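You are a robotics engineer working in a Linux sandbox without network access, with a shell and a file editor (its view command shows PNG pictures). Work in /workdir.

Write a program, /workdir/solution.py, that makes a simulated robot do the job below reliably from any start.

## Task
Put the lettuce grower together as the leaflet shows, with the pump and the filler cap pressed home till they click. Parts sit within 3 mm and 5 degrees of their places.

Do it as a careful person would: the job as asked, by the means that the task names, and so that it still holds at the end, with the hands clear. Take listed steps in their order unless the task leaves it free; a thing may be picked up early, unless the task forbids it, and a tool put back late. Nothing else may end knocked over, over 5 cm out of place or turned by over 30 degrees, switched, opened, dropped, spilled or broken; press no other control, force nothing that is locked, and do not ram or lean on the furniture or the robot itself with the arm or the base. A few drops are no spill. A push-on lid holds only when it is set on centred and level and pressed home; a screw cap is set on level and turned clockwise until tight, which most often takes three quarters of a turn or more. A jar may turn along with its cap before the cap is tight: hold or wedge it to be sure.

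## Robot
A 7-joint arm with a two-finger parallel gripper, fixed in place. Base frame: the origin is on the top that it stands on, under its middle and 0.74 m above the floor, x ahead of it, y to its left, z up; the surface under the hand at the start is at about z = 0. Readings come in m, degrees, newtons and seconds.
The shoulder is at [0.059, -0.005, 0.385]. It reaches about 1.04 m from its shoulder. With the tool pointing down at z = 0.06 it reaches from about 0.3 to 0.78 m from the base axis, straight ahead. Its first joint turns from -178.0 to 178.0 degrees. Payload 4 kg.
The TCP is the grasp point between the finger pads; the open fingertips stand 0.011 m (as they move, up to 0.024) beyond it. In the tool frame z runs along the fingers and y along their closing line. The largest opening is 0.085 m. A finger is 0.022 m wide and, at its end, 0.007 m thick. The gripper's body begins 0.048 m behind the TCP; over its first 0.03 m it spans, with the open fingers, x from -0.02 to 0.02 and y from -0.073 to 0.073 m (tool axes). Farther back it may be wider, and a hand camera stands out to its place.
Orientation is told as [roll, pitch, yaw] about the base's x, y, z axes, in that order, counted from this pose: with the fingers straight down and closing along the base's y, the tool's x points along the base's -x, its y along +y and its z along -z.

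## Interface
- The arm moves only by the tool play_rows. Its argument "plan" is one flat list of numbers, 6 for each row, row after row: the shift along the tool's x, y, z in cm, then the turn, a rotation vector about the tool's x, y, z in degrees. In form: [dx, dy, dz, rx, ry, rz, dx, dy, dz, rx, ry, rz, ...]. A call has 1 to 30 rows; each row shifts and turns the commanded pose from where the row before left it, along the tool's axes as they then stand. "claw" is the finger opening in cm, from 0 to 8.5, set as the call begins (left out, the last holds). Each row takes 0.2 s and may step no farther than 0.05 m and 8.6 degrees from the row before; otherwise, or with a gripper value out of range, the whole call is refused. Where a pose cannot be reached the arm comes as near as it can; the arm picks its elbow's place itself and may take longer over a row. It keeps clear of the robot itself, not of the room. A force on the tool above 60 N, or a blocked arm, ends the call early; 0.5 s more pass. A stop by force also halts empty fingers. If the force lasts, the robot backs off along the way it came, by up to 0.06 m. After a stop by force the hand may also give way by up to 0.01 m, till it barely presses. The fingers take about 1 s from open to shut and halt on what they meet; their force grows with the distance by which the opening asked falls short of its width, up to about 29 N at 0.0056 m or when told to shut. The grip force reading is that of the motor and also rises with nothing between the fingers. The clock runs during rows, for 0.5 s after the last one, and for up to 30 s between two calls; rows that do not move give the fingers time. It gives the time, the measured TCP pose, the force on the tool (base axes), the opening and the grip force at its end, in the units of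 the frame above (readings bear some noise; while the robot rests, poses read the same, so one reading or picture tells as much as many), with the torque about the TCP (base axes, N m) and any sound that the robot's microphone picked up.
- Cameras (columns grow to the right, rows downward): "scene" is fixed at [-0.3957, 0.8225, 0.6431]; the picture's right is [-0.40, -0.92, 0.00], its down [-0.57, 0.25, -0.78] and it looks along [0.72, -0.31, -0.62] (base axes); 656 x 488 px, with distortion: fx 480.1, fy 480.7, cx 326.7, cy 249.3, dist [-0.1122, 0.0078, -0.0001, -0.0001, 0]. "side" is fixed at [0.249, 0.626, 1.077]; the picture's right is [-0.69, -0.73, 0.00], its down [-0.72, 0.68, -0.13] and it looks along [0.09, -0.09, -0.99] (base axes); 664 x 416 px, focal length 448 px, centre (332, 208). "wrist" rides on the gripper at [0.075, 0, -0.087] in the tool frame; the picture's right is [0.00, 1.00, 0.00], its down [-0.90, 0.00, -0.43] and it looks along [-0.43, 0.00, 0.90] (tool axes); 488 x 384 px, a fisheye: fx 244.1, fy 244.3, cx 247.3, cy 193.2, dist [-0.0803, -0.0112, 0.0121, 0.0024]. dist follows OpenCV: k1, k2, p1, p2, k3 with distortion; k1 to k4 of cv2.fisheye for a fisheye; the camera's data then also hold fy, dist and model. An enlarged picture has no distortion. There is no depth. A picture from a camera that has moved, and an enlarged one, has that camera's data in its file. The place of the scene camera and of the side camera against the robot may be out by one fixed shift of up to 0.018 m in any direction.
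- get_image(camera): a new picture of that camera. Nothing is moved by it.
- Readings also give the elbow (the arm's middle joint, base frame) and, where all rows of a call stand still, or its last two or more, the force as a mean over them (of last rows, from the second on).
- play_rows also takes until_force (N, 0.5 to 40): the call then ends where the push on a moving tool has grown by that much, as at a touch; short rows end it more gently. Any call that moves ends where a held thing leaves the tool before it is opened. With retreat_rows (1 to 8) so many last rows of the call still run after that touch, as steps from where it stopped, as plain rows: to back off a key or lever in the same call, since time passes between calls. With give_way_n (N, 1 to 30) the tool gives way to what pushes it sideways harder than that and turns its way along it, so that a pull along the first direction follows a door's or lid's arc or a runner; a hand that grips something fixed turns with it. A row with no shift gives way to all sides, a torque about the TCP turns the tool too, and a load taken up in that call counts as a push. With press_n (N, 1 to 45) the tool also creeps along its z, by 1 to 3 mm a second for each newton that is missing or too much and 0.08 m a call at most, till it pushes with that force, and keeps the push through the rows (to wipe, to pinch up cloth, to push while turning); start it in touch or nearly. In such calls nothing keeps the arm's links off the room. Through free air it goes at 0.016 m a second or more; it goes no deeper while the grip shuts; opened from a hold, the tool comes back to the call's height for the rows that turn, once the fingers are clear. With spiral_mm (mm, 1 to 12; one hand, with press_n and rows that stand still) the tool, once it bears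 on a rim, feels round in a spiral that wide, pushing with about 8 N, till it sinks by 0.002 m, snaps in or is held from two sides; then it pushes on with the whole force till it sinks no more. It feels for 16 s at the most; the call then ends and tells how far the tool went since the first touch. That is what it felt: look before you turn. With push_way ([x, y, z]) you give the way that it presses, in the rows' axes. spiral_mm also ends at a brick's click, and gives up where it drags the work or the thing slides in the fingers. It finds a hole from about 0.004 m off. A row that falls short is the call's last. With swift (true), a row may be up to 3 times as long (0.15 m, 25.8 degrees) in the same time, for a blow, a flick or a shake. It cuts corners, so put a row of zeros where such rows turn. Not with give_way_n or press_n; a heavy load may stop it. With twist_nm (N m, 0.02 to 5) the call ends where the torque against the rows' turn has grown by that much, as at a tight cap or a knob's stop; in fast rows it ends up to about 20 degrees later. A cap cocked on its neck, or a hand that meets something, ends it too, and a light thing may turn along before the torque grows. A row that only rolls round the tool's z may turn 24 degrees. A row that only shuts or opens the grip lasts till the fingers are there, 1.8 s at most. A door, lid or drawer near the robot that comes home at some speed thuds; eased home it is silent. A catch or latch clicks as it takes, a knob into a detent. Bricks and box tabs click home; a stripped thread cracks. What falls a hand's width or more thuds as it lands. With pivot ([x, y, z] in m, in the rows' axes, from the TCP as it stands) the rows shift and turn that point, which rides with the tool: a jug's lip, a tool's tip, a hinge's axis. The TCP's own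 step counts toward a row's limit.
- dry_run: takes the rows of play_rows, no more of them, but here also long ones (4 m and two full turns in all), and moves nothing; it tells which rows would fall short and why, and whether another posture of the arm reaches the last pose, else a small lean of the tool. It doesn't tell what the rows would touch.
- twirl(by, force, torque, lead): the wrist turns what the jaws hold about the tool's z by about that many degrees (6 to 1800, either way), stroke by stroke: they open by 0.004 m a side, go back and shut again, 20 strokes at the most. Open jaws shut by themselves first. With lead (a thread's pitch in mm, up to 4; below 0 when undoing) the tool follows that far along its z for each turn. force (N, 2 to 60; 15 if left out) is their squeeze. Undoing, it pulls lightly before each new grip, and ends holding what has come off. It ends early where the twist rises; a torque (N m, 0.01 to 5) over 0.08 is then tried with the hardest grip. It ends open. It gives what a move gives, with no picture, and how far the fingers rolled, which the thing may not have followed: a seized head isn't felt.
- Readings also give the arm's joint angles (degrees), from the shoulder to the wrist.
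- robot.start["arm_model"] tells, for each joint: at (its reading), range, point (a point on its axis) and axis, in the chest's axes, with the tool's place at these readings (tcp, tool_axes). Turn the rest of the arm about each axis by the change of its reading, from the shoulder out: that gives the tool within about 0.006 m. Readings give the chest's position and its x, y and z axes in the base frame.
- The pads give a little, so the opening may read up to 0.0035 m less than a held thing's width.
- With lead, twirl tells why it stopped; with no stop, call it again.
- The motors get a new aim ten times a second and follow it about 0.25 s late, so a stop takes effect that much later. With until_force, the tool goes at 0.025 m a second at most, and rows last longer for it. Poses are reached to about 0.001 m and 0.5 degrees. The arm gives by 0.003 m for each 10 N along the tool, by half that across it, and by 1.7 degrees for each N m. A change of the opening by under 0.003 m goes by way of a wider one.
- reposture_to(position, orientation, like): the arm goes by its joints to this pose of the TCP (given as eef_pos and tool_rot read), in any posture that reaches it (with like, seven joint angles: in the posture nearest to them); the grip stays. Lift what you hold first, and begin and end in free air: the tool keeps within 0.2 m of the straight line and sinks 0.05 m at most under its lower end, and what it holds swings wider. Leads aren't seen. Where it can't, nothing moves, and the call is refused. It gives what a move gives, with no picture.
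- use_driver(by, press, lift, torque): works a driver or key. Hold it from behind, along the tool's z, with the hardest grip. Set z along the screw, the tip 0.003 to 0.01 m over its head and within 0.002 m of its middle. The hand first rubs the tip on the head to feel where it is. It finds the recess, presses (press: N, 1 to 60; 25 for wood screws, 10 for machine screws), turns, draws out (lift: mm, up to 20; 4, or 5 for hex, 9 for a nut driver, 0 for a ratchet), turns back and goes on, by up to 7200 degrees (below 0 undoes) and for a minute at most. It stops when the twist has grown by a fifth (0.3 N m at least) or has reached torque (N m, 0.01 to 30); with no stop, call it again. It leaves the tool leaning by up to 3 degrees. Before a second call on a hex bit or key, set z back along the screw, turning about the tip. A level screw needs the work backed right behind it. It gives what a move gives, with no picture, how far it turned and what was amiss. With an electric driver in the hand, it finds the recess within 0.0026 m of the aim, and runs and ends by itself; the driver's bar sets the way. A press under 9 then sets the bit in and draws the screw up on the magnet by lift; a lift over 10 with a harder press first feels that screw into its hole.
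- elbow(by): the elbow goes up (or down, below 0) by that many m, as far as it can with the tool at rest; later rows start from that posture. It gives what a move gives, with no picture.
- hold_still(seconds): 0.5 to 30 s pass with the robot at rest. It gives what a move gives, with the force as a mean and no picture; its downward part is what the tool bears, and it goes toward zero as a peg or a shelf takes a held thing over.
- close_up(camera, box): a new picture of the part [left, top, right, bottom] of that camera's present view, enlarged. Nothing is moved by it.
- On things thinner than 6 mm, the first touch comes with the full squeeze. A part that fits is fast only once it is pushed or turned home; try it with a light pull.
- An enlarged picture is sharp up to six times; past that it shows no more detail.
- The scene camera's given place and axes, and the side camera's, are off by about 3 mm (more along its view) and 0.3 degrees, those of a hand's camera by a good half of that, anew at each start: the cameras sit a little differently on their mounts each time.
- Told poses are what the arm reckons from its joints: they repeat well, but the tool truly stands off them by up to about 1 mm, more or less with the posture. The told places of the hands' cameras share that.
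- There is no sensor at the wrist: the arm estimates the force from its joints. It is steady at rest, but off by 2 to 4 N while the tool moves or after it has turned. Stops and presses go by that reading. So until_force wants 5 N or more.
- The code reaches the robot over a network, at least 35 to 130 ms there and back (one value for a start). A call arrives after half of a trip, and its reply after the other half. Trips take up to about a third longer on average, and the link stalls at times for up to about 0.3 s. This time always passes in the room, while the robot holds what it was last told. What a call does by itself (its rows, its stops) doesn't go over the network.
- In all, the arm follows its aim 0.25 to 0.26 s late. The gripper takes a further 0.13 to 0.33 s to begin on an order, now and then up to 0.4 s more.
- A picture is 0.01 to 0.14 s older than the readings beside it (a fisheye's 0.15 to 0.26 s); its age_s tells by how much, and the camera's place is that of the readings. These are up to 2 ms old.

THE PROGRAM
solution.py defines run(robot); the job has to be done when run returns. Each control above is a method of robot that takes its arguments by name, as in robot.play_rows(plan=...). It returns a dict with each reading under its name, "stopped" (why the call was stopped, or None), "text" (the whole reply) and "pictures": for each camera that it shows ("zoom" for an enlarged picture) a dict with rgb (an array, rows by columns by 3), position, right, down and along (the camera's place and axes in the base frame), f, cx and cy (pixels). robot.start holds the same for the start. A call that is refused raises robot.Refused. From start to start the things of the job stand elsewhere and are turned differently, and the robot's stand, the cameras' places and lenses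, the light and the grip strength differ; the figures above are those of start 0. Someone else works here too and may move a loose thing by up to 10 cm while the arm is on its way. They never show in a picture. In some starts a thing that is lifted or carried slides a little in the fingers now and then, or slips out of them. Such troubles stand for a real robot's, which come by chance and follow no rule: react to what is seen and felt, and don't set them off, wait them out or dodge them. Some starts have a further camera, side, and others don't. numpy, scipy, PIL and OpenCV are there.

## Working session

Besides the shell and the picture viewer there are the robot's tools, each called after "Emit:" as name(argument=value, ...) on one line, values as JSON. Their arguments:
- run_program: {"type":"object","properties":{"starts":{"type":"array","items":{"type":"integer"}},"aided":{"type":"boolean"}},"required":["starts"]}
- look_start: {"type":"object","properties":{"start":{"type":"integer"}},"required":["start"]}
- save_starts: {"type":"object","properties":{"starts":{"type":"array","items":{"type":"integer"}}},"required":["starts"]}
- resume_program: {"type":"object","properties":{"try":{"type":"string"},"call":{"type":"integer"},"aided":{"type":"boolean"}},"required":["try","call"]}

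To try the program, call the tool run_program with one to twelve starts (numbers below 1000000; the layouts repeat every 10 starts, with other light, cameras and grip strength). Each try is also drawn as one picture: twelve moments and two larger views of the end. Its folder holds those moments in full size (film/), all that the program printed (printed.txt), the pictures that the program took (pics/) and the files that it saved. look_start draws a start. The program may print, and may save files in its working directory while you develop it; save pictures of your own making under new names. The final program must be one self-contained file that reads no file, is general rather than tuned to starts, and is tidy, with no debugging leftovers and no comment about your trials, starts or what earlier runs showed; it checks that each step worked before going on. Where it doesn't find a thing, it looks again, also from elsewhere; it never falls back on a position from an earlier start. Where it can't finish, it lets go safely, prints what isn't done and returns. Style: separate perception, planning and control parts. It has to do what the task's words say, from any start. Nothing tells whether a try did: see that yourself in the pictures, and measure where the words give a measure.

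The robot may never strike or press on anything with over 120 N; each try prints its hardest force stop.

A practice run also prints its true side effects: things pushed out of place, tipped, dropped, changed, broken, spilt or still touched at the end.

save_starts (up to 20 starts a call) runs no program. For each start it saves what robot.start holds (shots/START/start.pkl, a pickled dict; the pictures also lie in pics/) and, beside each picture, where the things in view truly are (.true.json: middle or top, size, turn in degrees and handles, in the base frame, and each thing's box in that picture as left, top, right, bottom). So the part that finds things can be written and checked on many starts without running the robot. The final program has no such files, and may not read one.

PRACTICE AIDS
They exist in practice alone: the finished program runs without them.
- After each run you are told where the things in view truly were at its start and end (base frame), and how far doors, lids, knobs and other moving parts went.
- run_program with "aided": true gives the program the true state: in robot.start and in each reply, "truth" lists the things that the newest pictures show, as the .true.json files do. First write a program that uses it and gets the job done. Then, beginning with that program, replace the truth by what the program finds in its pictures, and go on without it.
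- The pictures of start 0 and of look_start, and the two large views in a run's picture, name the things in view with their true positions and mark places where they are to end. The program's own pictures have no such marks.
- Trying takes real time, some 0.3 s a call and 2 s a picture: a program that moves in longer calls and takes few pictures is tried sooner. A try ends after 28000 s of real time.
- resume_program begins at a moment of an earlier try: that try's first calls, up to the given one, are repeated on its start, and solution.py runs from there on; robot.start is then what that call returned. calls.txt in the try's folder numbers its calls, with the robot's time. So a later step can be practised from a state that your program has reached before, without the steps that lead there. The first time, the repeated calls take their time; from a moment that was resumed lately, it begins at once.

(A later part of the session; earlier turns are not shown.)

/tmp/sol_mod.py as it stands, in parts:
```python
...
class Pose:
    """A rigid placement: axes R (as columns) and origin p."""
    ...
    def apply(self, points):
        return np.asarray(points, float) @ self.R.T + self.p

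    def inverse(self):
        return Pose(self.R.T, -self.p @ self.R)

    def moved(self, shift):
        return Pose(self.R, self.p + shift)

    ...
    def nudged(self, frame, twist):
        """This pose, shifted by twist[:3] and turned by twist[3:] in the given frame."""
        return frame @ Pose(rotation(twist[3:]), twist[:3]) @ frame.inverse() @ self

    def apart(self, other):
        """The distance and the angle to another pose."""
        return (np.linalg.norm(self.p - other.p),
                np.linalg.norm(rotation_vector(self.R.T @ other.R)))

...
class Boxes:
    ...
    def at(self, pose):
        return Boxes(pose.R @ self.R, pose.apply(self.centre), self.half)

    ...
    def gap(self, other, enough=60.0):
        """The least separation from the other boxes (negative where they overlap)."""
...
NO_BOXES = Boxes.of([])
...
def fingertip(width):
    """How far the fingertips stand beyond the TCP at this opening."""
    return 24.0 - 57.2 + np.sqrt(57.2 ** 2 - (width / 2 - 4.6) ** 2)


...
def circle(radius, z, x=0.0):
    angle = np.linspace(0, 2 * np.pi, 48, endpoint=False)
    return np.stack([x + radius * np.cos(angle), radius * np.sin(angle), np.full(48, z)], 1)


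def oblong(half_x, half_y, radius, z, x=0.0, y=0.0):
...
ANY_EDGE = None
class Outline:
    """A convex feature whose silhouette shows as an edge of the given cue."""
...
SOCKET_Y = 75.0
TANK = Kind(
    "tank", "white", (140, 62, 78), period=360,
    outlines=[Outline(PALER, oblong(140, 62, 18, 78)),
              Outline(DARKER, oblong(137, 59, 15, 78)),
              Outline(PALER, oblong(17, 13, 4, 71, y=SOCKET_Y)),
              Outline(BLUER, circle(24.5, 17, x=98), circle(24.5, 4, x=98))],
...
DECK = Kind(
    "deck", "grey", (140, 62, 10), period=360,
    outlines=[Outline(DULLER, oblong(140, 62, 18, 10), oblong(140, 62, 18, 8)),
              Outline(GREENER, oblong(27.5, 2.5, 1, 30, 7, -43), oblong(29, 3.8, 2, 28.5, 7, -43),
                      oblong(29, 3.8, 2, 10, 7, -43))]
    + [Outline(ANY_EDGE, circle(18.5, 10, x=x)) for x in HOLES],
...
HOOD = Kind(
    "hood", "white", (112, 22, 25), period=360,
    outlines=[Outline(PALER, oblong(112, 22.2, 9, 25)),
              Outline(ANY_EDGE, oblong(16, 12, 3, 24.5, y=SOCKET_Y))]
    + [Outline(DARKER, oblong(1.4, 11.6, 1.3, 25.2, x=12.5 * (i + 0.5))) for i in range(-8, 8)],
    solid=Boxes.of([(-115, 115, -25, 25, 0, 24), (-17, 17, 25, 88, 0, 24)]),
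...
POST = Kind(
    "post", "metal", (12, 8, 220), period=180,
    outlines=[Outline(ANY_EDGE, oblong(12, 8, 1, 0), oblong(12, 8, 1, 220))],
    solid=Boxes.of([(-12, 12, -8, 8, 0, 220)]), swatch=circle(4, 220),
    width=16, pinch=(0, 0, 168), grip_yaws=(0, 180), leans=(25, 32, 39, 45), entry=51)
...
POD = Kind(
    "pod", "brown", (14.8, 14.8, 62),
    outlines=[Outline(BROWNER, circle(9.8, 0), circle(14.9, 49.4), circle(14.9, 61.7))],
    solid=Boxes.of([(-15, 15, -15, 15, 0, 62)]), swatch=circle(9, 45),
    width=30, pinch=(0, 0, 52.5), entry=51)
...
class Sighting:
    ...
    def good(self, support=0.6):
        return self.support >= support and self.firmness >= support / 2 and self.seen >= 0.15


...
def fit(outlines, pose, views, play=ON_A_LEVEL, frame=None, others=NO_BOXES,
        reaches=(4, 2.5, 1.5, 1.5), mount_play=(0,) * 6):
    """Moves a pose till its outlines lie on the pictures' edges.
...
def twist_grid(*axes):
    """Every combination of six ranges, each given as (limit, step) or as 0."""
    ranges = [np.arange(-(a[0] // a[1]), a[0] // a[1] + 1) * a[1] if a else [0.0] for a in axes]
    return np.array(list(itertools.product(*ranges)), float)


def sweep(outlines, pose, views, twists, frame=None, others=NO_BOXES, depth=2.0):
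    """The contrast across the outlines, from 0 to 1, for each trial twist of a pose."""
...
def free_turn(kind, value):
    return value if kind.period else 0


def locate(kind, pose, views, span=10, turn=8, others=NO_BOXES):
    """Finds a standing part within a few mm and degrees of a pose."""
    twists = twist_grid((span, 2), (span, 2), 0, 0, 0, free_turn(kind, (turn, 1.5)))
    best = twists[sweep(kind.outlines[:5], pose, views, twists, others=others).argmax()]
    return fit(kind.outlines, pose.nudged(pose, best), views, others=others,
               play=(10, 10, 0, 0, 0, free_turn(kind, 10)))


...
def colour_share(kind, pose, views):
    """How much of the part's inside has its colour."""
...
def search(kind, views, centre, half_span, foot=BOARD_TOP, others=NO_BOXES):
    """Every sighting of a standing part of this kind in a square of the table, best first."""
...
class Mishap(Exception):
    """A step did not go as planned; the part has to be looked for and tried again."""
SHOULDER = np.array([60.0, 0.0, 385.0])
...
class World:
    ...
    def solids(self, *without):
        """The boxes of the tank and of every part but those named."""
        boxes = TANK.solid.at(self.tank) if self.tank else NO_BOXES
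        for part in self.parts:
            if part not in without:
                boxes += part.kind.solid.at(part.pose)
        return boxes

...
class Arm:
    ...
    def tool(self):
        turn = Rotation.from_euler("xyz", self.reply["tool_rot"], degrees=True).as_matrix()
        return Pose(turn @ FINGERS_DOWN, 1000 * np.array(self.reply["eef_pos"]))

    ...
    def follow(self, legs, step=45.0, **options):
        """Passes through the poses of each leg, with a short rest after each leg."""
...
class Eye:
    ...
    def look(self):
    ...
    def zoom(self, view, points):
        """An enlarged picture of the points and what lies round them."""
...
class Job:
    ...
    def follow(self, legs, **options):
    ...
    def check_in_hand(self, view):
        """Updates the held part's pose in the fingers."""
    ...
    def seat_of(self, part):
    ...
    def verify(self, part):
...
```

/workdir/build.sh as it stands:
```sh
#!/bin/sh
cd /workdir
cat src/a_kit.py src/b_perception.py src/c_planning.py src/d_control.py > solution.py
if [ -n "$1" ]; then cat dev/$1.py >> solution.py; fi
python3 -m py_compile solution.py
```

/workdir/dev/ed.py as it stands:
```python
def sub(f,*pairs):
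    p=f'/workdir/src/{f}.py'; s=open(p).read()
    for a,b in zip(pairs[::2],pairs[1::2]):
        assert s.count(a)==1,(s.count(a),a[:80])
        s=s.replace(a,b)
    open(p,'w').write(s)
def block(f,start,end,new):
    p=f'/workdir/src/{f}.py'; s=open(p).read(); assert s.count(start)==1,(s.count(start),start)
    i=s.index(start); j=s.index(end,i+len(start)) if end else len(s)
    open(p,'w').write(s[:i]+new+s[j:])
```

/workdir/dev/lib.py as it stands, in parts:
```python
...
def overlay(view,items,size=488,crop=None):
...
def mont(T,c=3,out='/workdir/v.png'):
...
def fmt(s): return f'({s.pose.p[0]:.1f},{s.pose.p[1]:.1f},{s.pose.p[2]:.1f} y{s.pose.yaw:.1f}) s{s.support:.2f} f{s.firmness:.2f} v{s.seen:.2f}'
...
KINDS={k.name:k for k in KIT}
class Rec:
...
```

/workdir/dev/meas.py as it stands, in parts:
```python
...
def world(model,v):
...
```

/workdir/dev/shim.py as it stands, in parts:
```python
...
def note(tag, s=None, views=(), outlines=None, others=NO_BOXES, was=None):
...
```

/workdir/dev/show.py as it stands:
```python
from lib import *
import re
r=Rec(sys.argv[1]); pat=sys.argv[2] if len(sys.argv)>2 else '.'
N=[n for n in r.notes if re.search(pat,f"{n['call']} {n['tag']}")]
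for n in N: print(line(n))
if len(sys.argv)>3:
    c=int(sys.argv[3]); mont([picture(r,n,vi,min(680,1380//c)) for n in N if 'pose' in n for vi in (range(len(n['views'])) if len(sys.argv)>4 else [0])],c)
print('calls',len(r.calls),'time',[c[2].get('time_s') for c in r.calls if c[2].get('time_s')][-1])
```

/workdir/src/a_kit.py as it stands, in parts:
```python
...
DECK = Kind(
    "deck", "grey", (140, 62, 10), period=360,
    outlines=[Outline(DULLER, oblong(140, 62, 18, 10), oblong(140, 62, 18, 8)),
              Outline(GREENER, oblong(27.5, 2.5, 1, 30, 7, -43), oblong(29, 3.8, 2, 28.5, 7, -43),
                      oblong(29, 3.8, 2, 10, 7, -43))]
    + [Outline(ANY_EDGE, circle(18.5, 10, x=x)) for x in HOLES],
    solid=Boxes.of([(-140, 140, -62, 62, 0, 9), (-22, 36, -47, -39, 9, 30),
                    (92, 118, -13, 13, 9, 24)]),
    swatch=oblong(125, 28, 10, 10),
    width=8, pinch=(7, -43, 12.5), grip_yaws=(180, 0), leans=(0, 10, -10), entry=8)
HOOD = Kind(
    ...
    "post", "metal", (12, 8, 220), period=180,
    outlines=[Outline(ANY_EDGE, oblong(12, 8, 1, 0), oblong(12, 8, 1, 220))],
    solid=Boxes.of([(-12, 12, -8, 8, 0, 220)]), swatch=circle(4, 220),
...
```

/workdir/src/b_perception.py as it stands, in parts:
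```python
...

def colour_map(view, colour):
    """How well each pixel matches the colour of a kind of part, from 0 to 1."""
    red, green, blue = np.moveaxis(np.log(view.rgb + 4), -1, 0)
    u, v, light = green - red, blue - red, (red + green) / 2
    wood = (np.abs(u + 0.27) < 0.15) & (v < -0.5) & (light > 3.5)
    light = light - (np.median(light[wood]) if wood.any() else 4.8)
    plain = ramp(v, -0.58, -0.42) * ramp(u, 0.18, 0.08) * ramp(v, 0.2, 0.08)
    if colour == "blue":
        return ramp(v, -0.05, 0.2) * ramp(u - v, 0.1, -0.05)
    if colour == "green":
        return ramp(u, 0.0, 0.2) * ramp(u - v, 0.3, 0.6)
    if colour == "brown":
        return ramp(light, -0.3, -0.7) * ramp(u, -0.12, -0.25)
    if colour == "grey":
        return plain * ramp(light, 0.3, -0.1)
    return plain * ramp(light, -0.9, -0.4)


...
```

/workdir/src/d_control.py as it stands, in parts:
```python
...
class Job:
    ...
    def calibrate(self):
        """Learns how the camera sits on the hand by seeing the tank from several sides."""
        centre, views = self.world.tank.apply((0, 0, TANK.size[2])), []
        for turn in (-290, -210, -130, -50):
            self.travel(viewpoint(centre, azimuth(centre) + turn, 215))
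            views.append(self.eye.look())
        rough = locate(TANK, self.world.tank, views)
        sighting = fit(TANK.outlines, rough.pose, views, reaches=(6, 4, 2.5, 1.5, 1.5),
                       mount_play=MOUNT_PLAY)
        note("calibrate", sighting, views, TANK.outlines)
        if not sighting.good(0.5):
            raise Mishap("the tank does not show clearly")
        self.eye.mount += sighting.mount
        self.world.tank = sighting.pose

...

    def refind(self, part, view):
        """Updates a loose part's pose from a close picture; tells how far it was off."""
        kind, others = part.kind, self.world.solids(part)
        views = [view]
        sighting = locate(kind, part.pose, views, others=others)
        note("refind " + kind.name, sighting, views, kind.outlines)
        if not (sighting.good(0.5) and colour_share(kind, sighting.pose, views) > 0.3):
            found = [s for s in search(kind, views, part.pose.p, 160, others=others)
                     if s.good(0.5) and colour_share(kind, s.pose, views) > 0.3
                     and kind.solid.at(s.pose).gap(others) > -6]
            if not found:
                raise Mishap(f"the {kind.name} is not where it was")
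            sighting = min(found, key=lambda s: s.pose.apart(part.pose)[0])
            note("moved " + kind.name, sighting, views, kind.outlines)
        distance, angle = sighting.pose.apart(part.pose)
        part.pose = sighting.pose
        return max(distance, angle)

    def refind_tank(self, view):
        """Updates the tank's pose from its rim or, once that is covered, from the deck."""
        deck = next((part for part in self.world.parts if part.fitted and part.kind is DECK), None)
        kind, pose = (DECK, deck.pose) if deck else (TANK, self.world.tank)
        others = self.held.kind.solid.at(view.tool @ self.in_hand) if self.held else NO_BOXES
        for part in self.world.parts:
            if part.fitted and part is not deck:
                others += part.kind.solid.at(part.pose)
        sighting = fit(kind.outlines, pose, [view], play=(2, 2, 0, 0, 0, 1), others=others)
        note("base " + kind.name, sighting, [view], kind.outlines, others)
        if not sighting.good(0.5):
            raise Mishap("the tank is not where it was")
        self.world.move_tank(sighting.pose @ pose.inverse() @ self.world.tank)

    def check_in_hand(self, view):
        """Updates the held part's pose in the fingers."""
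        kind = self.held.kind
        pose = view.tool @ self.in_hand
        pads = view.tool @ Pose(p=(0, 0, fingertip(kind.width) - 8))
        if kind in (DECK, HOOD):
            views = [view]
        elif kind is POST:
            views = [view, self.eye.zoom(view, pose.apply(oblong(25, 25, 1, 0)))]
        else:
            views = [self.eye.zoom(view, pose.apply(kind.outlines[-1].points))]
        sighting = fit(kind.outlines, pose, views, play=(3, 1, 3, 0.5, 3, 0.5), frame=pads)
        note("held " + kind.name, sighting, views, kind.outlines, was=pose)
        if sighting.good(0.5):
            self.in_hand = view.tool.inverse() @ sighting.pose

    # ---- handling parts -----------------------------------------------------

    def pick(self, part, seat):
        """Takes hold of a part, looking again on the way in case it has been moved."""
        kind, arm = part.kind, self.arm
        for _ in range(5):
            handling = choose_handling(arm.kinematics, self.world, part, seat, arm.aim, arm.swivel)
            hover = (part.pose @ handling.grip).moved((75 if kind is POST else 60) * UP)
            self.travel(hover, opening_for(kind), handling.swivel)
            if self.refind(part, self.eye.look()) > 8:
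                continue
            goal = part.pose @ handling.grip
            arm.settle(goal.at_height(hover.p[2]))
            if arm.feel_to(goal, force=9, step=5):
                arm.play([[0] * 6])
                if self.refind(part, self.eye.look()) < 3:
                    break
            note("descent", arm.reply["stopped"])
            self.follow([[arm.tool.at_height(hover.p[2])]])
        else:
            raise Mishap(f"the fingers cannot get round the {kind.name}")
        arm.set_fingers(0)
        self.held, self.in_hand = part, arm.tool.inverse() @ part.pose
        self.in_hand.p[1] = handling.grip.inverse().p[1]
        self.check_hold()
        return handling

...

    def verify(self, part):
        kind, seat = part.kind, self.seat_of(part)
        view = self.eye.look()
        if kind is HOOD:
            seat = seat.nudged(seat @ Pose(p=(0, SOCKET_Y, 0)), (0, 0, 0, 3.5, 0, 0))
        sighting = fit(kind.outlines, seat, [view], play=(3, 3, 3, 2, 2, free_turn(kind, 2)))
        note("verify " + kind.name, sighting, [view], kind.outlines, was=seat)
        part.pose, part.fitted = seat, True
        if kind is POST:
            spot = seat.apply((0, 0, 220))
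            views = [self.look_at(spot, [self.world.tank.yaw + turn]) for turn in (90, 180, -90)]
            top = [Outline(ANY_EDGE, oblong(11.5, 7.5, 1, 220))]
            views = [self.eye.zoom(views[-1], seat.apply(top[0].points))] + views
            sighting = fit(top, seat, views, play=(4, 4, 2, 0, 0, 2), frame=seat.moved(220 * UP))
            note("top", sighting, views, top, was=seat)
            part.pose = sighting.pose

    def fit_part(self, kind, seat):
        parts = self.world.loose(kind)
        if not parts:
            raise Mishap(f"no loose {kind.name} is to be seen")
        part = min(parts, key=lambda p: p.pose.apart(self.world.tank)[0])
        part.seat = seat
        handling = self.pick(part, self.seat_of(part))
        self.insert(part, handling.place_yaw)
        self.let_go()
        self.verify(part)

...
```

```bash
cd /workdir/dev; python3 - <<'E'
from ed import *
sub('a_kit','(140, 62, 10), period','(140, 62, 12), period',
"oblong(140, 62, 18, 10), oblong(140, 62, 18, 8))","oblong(140, 62, 18, 11.7), oblong(140, 62, 18, 8))",
"""oblong(27.5, 2.5, 1, 30, 7, -43), oblong(29, 3.8, 2, 28.5, 7, -43),
                      oblong(29, 3.8, 2, 10, 7, -43))]""","""oblong(27.5, 2.5, 1, 30.5, 7.3, -43),
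                      oblong(29, 3.8, 2, 29, 7.3, -43), oblong(29, 3.8, 2, 12, 7.3, -43))]""",
"circle(18.5, 10, x=x)","circle(19, 12, x=x)",
"(-140, 140, -62, 62, 0, 9), (-22, 36, -47, -39, 9, 30)","(-140, 140, -62, 62, 0, 10), (-22, 36, -47, -39, 10, 30)",
"(92, 118, -13, 13, 9, 24)","(92, 118, -13, 13, 10, 24)",
"oblong(125, 28, 10, 10)","oblong(125, 28, 10, 12)",
"pinch=(7, -43, 12.5)","pinch=(7, -43, 13.5)",
"""outlines=[Outline(ANY_EDGE, oblong(12, 8, 1, 0), oblong(12, 8, 1, 220))],""",
"""outlines=[Outline(ANY_EDGE, oblong(12, 8, 1, 2), oblong(12, 8, 1, 218),
                      oblong(10.5, 6.5, 1, 0), oblong(10.5, 6.5, 1, 220))],""")
sub('b_perception',"def colour_map(view, colour):",'''def locate_in_hand(kind, pose, views, wide):
    """Finds a held part, which may have slid or turned between the pads."""
    pads = views[0].tool @ Pose(p=(0, 0, fingertip(kind.width) - 8))
    if wide:
        far = 30 if kind.period else 12
        twists = twist_grid((far, 2), 0, (far, 2), 0, (10, 2.5), 0)
        score = sweep(kind.outlines[:5], pose, views, twists, pads, depth=1.5)
        pose = pose.nudged(pads, twists[(score - 0.003 * np.linalg.norm(twists, axis=1)).argmax()])
    return fit(kind.outlines, pose, views, play=(3, 1, 3, 0.5, 3, 0.5), frame=pads)


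def colour_map(view, colour):''')
block('d_control',"    def refind(self, part, view):","    def refind_tank",'''    def close_looks(self, kind):
        """A picture from here and, for the slim post, another from one side."""
        views = [self.eye.look()]
        if kind is POST:
            here = self.arm.aim
            side = here.R[:, 1] * -np.sign(here.R[:2, 1] @ (here.p - SHOULDER)[:2])
            self.follow([[here.moved(85 * side)]])
            views.append(self.eye.look())
            self.follow([[here]])
        return views

    def refind(self, part, views):
        """Updates a loose part's pose from close pictures; tells how far it was off."""
        kind, others = part.kind, self.world.solids(part)
        sighting = locate(kind, part.pose, views, others=others)
        note("refind " + kind.name, sighting, views, kind.outlines)
        if not (sighting.good(0.5) and colour_share(kind, sighting.pose, views) > 0.3):
            found = [s for s in search(kind, views, part.pose.p, 160, others=others)
                     if s.good(0.5) and colour_share(kind, s.pose, views) > 0.3
                     and kind.solid.at(s.pose).gap(others) > -6]
            if not found:
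                raise Mishap(f"the {kind.name} is not where it was")
            sighting = min(found, key=lambda s: s.pose.apart(part.pose)[0])
            note("moved " + kind.name, sighting, views, kind.outlines)
        distance, angle = sighting.pose.apart(part.pose)
        part.pose = sighting.pose
        return max(distance, angle)

    def between_fingers(self, part):
        """Whether the part still stands where the fingers are about to close."""
        view = self.eye.look()
        if part.kind is not POST:
            return self.refind(part, [view]) < 3
        sighting = fit(POST.outlines, part.pose, [view], play=(0, 1, 0, 0, 0, 0))
        note("between post", sighting, [view], POST.outlines)
        return sighting.good(0.5)

''')
sub('d_control',"if self.refind(part, self.eye.look()) > 8:","if self.refind(part, self.close_looks(kind)) > 15:",
"if self.refind(part, self.eye.look()) < 3:","if self.between_fingers(part):",
"sighting = fit(kind.outlines, pose, [view], play=(2, 2, 0, 0, 0, 1), others=others)",
"outlines = DECK.outlines if deck else TANK.outlines[:3]\n        sighting = fit(outlines, pose, [view], play=(2, 2, 0, 0, 0, 1), others=others)",
'[view], kind.outlines, others)','[view], outlines, others)',
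"if not sighting.good(0.5):\n            raise Mishap(\"the tank is not where","if not sighting.good(0.4):\n            raise Mishap(\"the tank is not where")
block('d_control',"    def check_in_hand","    # ---- handling",'''    def check_in_hand(self, view):
        """Updates the held part's pose in the fingers."""
        kind = self.held.kind
        pose = view.tool @ self.in_hand
        rough = locate_in_hand(kind, pose, [view], wide=True)
        note("rough " + kind.name, rough, [view], kind.outlines, was=pose)
        if kind in (DECK, HOOD):
            views = [view]
        elif kind is POST:
            views = [self.eye.zoom(view, rough.pose.apply(oblong(25, 25, 1, 0))), view]
        else:
            views = [self.eye.zoom(view, rough.pose.apply(kind.outlines[-1].points))]
        firm = fit(kind.outlines, pose, views, play=(0, 1, 0, 0.3, 0, 0.3), frame=view.tool)
        note("firm " + kind.name, firm, views, kind.outlines, was=pose)
        slid = locate_in_hand(kind, rough.pose, views, wide=False)
        note("held " + kind.name, slid, views, kind.outlines, was=pose)
        sighting = slid if slid.support > firm.support + 0.12 else firm
        if sighting.support > 0.4:
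            self.in_hand = view.tool.inverse() @ sighting.pose

''')
block('d_control',"    def verify(self, part):","    def fit_part",'''    def verify(self, part):
        kind, seat = part.kind, self.seat_of(part)
        views = self.close_looks(kind)
        if kind is HOOD:
            seat = seat.nudged(seat @ Pose(p=(0, SOCKET_Y, 0)), (0, 0, 0, 3.5, 0, 0))
        others = self.world.solids(part) if kind is POST else NO_BOXES
        sighting = fit(kind.outlines, seat, views, play=(3, 3, 3, 2, 2, free_turn(kind, 2)), others=others)
        note("verify " + kind.name, sighting, views, kind.outlines, others, was=seat)
        part.pose, part.fitted = sighting.pose if kind is POST else seat, True

''')
E
cd ..; ./build.sh shim
```

```text
(no output)
```

Emit:
run_program(starts=[0,1], aided=true)

```text
start 0: the program ran to its end; ended at 411 s after 257 calls; force stops 0; side effects: none; picture: runs/015_start0/film.png
truly, at the start (base frame, m): grow deck middle [0.088, 0.448, 0.027], turned -90.0 degrees; net basket middle [0.522, 0.353, 0.04], turned -180.0 degrees; seed pod middle [0.517, 0.443, 0.043], turned -180.0 degrees; clear dome middle [0.402, 0.553, 0.031], turned -180.0 degrees; net basket middle [0.602, 0.353, 0.04], turned -180.0 degrees; seed pod middle [0.597, 0.443, 0.043], turned -180.0 degrees; clear dome middle [0.487, 0.553, 0.031], turned -180.0 degrees; net basket middle [0.682, 0.353, 0.04], turned -180.0 degrees; seed pod middle [0.677, 0.443, 0.043], turned -180.0 degrees; clear dome middle [0.572, 0.553, 0.031], turned -180.0 degrees; lamp post middle [0.687, 0.553, 0.122], turned -180.0 degrees; lamp hood middle [-0.062, 0.453, 0.024], turned -90.0 degrees; water pump middle [0.217, 0.548, 0.036], turned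 -180.0 degrees; filler cap middle [0.297, 0.548, 0.02], turned -180.0 degrees; grower leaflet middle [0.371, 0.114, 0.133], turned -169.0 degrees; grower tank middle [0.322, 0.395, 0.051], turned -180.0 degrees
truly, at the end (base frame, m): grow deck middle [0.321, 0.408, 0.097], turned 180.0 degrees; net basket middle [0.279, 0.409, 0.082], turned -180.0 degrees; seed pod middle [0.279, 0.408, 0.089], turned 180.0 degrees; clear dome middle [0.28, 0.409, 0.116], turned -179.0 degrees; net basket middle [0.35, 0.409, 0.082], turned 179.0 degrees; seed pod middle [0.349, 0.41, 0.089], turned 180.0 degrees; clear dome middle [0.35, 0.41, 0.116], turned 179.0 degrees; net basket middle [0.419, 0.409, 0.082], turned -179.0 degrees; seed pod middle [0.42, 0.409, 0.089], turned -180.0 degrees; clear dome middle [0.42, 0.408, 0.116], turned 166.0 degrees; lamp post middle [0.687, 0.553, 0.122], turned -180.0 degrees; lamp hood middle [-0.062, 0.453, 0.024], turned -90.0 degrees; water pump middle [0.224, 0.408, 0.044], turned -174.0 degrees; filler cap middle [0.216, 0.409, 0.102], turned 180.0 degrees; grower leaflet middle [0.371, 0.114, 0.133], turned -169.0 degrees; grower tank middle [0.322, 0.395, 0.051], turned 180.0 degrees
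Not done: there is no clear path

start 1: the program ran to its end; ended at 305 s after 183 calls; force stops 0; side effects: none; picture: runs/015_start1/film.png
truly, at the start (base frame, m): grow deck middle [0.138, 0.298, 0.027], turned -90.0 degrees; net basket middle [0.572, 0.203, 0.04], turned -180.0 degrees; seed pod middle [0.567, 0.293, 0.043], turned -180.0 degrees; clear dome middle [0.452, 0.403, 0.031], turned -180.0 degrees; net basket middle [0.652, 0.203, 0.04], turned -180.0 degrees; seed pod middle [0.647, 0.293, 0.043], turned -180.0 degrees; clear dome middle [0.537, 0.403, 0.031], turned -180.0 degrees; net basket middle [0.732, 0.203, 0.04], turned -180.0 degrees; seed pod middle [0.727, 0.293, 0.043], turned -180.0 degrees; clear dome middle [0.622, 0.403, 0.031], turned -180.0 degrees; lamp post middle [0.737, 0.403, 0.122], turned -180.0 degrees; lamp hood middle [-0.012, 0.303, 0.024], turned -90.0 degrees; water pump middle [0.267, 0.398, 0.036], turned -180.0 degrees; filler cap middle [0.347, 0.398, 0.02], turned -180.0 degrees; grower tank middle [0.372, 0.245, 0.051], turned -180.0 degrees; grower board middle [0.362, 0.303, 0.019], turned -180.0 degrees
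truly, at the end (base frame, m): grow deck middle [0.372, 0.258, 0.097], turned -180.0 degrees; net basket middle [0.33, 0.258, 0.082], turned 169.0 degrees; seed pod middle [0.567, 0.293, 0.043], turned -180.0 degrees; clear dome middle [0.452, 0.403, 0.031], turned -180.0 degrees; net basket middle [0.4, 0.258, 0.082], turned 179.0 degrees; seed pod middle [0.329, 0.258, 0.089], turned 179.0 degrees; clear dome middle [0.537, 0.403, 0.031], turned -180.0 degrees; net basket middle [0.469, 0.257, 0.082], turned 179.0 degrees; seed pod middle [0.399, 0.258, 0.089], turned 179.0 degrees; clear dome middle [0.622, 0.403, 0.031], turned -180.0 degrees; lamp post middle [0.737, 0.403, 0.122], turned -180.0 degrees; lamp hood middle [-0.012, 0.303, 0.024], turned -90.0 degrees; water pump middle [0.274, 0.258, 0.044], turned -180.0 degrees; filler cap middle [0.267, 0.258, 0.102], turned -180.0 degrees; grower tank middle [0.372, 0.245, 0.051], turned -180.0 degrees; grower board middle [0.362, 0.303, 0.019], turned -180.0 degrees
Not done: no loose pod is to be seen
```

```bash
cd /workdir/dev; ls ../runs | tail -3; for r in 015_start0 015_start1 016_start1; do [ -d ../runs/$r ] && python3 show.py $r 'post|hood|mishap|moved|descent' | cut -c1-130; done
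```

```text
014_start0
015_start0
015_start1
  14 survey hood       s0.68 f0.47 v1.00 err [-1.8 -1.9  0.3] y0.2 tilt 0.0/0
  14 survey post       s0.71 f0.54 v0.74 err [ 8.3  0.  -0. ] y-3.4 tilt 0.0/0
  43 moved deck        s0.77 f0.76 v0.69 err [ -7.6 -16.1   0. ] y0.3 tilt 0.0/0
 256 mishap: there is no clear path
calls 256 time 410.5
  14 survey hood       s0.48 f0.37 v0.85 err [2.  2.4 0.3] y-1.5 tilt 0.0/0
  14 survey post       s0.60 f0.46 v0.77 err [-0.4 -2.  -0. ] y-1.7 tilt 0.0/0
 182 mishap: no loose pod is to be seen
calls 182 time 304.4
```

```bash
cd /workdir/dev; python3 show.py 015_start0 'deck$|rough|firm|held' | grep -v base | cut -c1-120 | awk 'NR<=18 || /dome/'; python3 show.py 015_start1 'survey (pod|dome|bask)|held|firm|base' | cut -c1-120; python3 show.py 015_start1 'survey pod' 2 all >/dev/null;  python3 - <<'E'
from lib import *
r=Rec('015_start0')
for i,c in list(enumerate(r.calls))[-6:]:
    print(i,c[0],c[2].get('time_s'),c[2].get('eef_pos'),c[2].get('tool_rot'),c[2].get('joint angles'))
r=Rec('015_start1'); n=[n for n in r.notes if n['tag']=='survey pod'][0]; V=r.views(n)
for s in search(POD,V,(372,318),540): print(fmt(s),colour_share(POD,s.pose,V))
mont([overlay(v,[(k.outlines,Pose(*m['pose'])) for m in r.notes if m['tag'].startswith('survey') for k in [KINDS[m['tag'][7:]]]],600)[:480] for v in V],2)
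E
```

```text
  14 survey deck       s0.83 f0.84 v0.98 err [-1.1 -1.5  0. ] y0.2 tilt 0.0/0
  33 rough pump        s0.60 f0.45 v0.76 err [ 0.3  0.  -1.3] y0.0 tilt 0.8/0 d [ 1.2  0.1 -1.9]
  34 firm pump         s0.68 f0.66 v0.78 err [-0.6 -0.8  0.6] y0.0 tilt 0.4/0 d [-0.   0.3 -0. ]
  34 held pump         s0.67 f0.42 v0.78 err [-0.4 -0.8  0. ] y0.0 tilt 0.5/0 d [ 0.2  0.2 -0.6]
  43 refind deck       s0.15 f0.04 v0.81 err [-12.6 -60.8  -0. ] y-4.2 tilt 0.0/0
  43 moved deck        s0.77 f0.76 v0.69 err [ -7.6 -16.1   0. ] y0.3 tilt 0.0/0
  45 refind deck       s0.86 f0.81 v0.77 err [ 0.1 -0.6 -0. ] y0.3 tilt 0.0/0
  47 refind deck       s0.90 f0.81 v0.80 err [ 0.2 -0.4 -0. ] y0.3 tilt 0.0/0
  52 refind deck       s0.83 f0.82 v0.53 err [ 0.3 -0.8 -0. ] y0.2 tilt 0.0/0
  57 rough deck        s0.84 f0.61 v0.47 err [-0.1 -0.4 -0.2] y0.3 tilt 0.6/0 d [0.6 0.4 0.1]
  57 firm deck         s0.80 f0.80 v0.48 err [-0.5 -0.3 -0.2] y0.4 tilt 0.5/0 d [0.1 0.6 0.1]
  57 held deck         s0.84 f0.61 v0.47 err [-0.1 -0.4 -0.3] y0.3 tilt 0.7/0 d [ 0.6  0.4 -0. ]
  64 verify deck       s0.74 f0.32 v0.71 err [-0.1 -0.4 -0.1] y-0.2 tilt 0.4/0 d [-0.7  0.2 -0.1]
  75 rough filler cap  s0.74 f0.30 v0.73 err [-2.6 -0.9  3. ] y0.0 tilt 3.7/0 d [-3.3 -0.3  3.4]
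  76 firm filler cap   s0.80 f0.78 v0.76 err [ 0.1 -0.6 -0.4] y0.0 tilt 0.2/0 d [-0.  -0.1 -0. ]
  76 held filler cap   s0.86 f0.61 v0.75 err [-0.3 -0.5  1.1] y0.0 tilt 2.8/0 d [-0.9  0.   1.5]
  94 rough basket      s0.66 f0.20 v0.82 err [ 2.2 -0.7 -1.1] y0.0 tilt 3.6/0 d [ 3.5 -0.2 -1.4]
  95 firm basket       s0.60 f0.60 v0.85 err [ 0.6 -1.   0.4] y0.0 tilt 0.2/0 d [-0.  -0.5 -0. ]
 208 rough dome        s0.84 f0.57 v0.93 err [-0.4 -1.   1.2] y0.0 tilt 2.0/0 d [ 0.6 -0.2  0.7]
 209 firm dome         s0.51 f0.77 v0.92 err [-0.3 -0.8 -0.5] y0.0 tilt 0.1/0 d [ 0.1 -0.2 -0. ]
 209 held dome         s0.91 f0.74 v0.94 err [ 0.  -0.8  0. ] y0.0 tilt 2.4/0 d [1.1 0.  0.5]
 226 rough dome        s0.90 f0.66 v0.93 err [-0.8 -0.5  0.4] y0.0 tilt 2.2/0 d [ 0.5 -0.3  0.4]
 227 firm dome         s0.76 f0.85 v0.92 err [-0.6 -0.4  0. ] y0.0 tilt 0.0/0 d [-0. -0. -0.]
 227 held dome         s0.92 f0.73 v0.94 err [-0.5 -0.5  0.3] y0.0 tilt 2.4/0 d [ 0.9 -0.3  0.3]
 245 rough dome        s0.66 f0.51 v0.87 err [-0.9 -0.1  0.1] y0.0 tilt 4.5/0 d [ 1.7 -0.2 -0.1]
 246 firm dome         s0.46 f0.66 v0.89 err [-1.3  0.   0.2] y0.0 tilt 0.5/0 d [-0. -0. -0.]
 246 held dome         s0.73 f0.55 v0.90 err [-0.6  0.1  0. ] y0.0 tilt 4.6/0 d [ 2.1 -0.  -0.1]
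  14 survey basket     s0.72 f0.71 v0.84 err [-2.  -0.  -0.5] y0.0 tilt 0.0/0
  14 survey basket     s0.62 f0.59 v0.83 err [-2.1  1.1 -0.5] y0.0 tilt 0.0/0
  14 survey basket     s0.56 f0.39 v0.84 err [-2.7  1.3 -0.5] y0.0 tilt 0.0/0
  14 survey pod        s0.83 f0.79 v0.97 err [-0.8 -1.4  0. ] y0.0 tilt 0.0/0
  14 survey pod        s0.67 f0.65 v1.00 err [-0.7 -0.9  0. ] y0.0 tilt 0.0/0
  14 survey dome       s0.52 f0.53 v1.00 err [-0.1  1.   0. ] y0.0 tilt 0.0/0
  14 survey dome       s0.51 f0.48 v1.00 err [0.7 0.8 0. ] y0.0 tilt 0.0/0
  14 survey dome       s0.43 f0.40 v1.00 err [-0.7 -0.8  0. ] y0.0 tilt 0.0/0
  34 firm pump         s0.62 f0.56 v0.82 err [ 0.2  0.  -0.4] y0.0 tilt 0.1/0 d [ 0.  -0.5  0. ]
  34 held pump         s0.65 f0.43 v0.82 err [ 1.2  0.  -1. ] y0.0 tilt 0.1/0 d [ 1.  -0.5 -0.6]
  34 base tank         s0.62 f0.55 v0.41 err [ 0.7 -2.  -0. ] y-0.8 tilt 0.0/0
  52 base tank         s0.58 f0.53 v0.35 err [-0.1 -1.9 -0. ] y-0.5 tilt 0.0/0
  54 firm deck         s0.77 f0.72 v0.47 err [ 0.2 -0.1 -0. ] y0.4 tilt 0.7/0 d [ 0.2 -0.1 -0.2]
  54 held deck         s0.82 f0.59 v0.47 err [ 0.5 -0.6 -0.9] y-0.1 tilt 0.4/0 d [ 0.6 -0.8 -1.1]
  60 firm deck         s0.67 f0.57 v0.48 err [ 0.5 -0.5 -1.2] y0.7 tilt 0.2/1 d [ 0.2  0.2 -0.1]
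  60 held deck         s0.83 f0.60 v0.47 err [ 0.9 -1.1 -1.2] y0.1 tilt 1.0/1 d [ 0.7 -0.7 -0.1]
  79 firm filler cap   s0.76 f0.66 v0.82 err [ 0.6 -1.  -0.3] y0.0 tilt 0.4/0 d [-0.  -0.8  0. ]
  79 held filler cap   s0.76 f0.57 v0.82 err [ 0.2 -1.   0.3] y0.0 tilt 1.0/0 d [-0.6 -0.9  0.6]
  79 base deck         s0.97 f0.93 v0.40 err [ 0.8 -1.8 -0. ] y-0.4 tilt 0.0/0
  98 firm basket       s0.43 f0.43 v0.86 err [ 0.8 -0.2 -0.8] y0.0 tilt 0.1/0 d [ 0.  -0.1  0. ]
  98 held basket       s0.81 f0.62 v0.85 err [ 1.  -0.5 -0.4] y0.0 tilt 0.6/0 d [-0.  -0.4  0.4]
  98 base deck         s0.89 f0.83 v0.52 err [ 0.8 -1.6 -0. ] y-0.2 tilt 0.0/0
 116 firm basket       s0.79 f0.62 v0.85 err [ 0.  -1.4 -0.3] y0.0 tilt 0.2/0 d [-0.  -0.8  0. ]
 116 held basket       s0.82 f0.63 v0.85 err [ 0.3 -1.3 -0.7] y0.0 tilt 0.5/0 d [-0.1 -0.7 -0.4]
 116 base deck         s0.93 f0.92 v0.48 err [ 0.2 -1.  -0. ] y-0.2 tilt 0.0/0
 135 firm basket       s0.73 f0.51 v0.86 err [ 0.9 -0.7 -0.7] y0.0 tilt 0.4/0 d [-0.  -0.2  0. ]
 135 held basket       s0.71 f0.36 v0.85 err [ 3.5 -1.3 -1.8] y0.0 tilt 6.5/0 d [ 5.6 -1.6 -0.9]
 135 base deck         s0.75 f0.47 v0.42 err [ 0.1  0.1 -0. ] y-0.4 tilt 0.0/0
 154 firm pod          s0.80 f0.81 v0.74 err [ 0.2 -1.1 -0.2] y0.0 tilt 0.3/1 d [0. 0. 0.]
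 154 held pod          s0.86 f0.70 v0.74 err [ 0.6 -1.1  0.1] y0.0 tilt 0.8/1 d [0.7 0.3 0.3]
 154 base deck         s0.86 f0.72 v0.41 err [ 0.6 -0.8 -0. ] y-0.1 tilt 0.0/0
 174 firm pod          s0.55 f0.77 v0.76 err [-0.5 -0.6 -1. ] y0.0 tilt 0.0/0 d [-0.  -0.1  0. ]
 174 held pod          s0.94 f0.79 v0.76 err [ 0.3 -0.7 -0.4] y0.0 tilt 1.3/0 d [ 1.5 -0.   0.6]
 174 base deck         s0.89 f0.81 v0.44 err [ 0.4 -0.4 -0. ] y-0.4 tilt 0.0/0
calls 182 time 304.4
250 play_rows 402.9 [0.4172, 0.4077, 0.1354] [0.4, -6.3, 0.1] [32.5, 51.7, -32.5, 89.8, 42.5, 47.3, 96.4]
251 play_rows 404.3 [0.4176, 0.4078, 0.1961] [0.4, -6.3, 0.1] [30.6, 46.7, -36.2, 87.4, 38.5, 54.5, 100.1]
252 get_image None None None None
253 play_rows 406.6 [0.4173, 0.4084, 0.3504] [0.4, -6.3, 0.1] [28.8, 37.3, -42.0, 73.9, 30.4, 75.3, 108.8]
254 reposture_to 409.7 [0.4108, 0.3131, 0.3498] [-0.2, -44.9, -3.4] [51.5, 18.9, -20.5, 115.7, 66.7, 55.4, 61.2]
255 play_rows 410.5 [0.4108, 0.3131, 0.3498] [-0.2, -44.9, -3.4] [51.5, 18.9, -20.5, 115.7, 66.7, 55.5, 61.2]
(726.2,291.6,12.0 y-0.0) s0.83 f0.79 v0.97 0.9458204
(646.3,292.1,12.0 y-0.0) s0.68 f0.66 v1.00 0.9461613
(190.9,-204.3,12.0 y-0.0) s0.29 f0.26 v0.15 1.0
(45.3,-67.6,12.0 y-0.0) s0.30 f0.16 v0.39 0.85624295
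(218.8,-168.9,12.0 y-0.0) s0.24 f0.20 v0.41 0.91453594
(42.0,-172.0,12.0 y-0.0) s0.00 f0.01 v0.17 1.0
```

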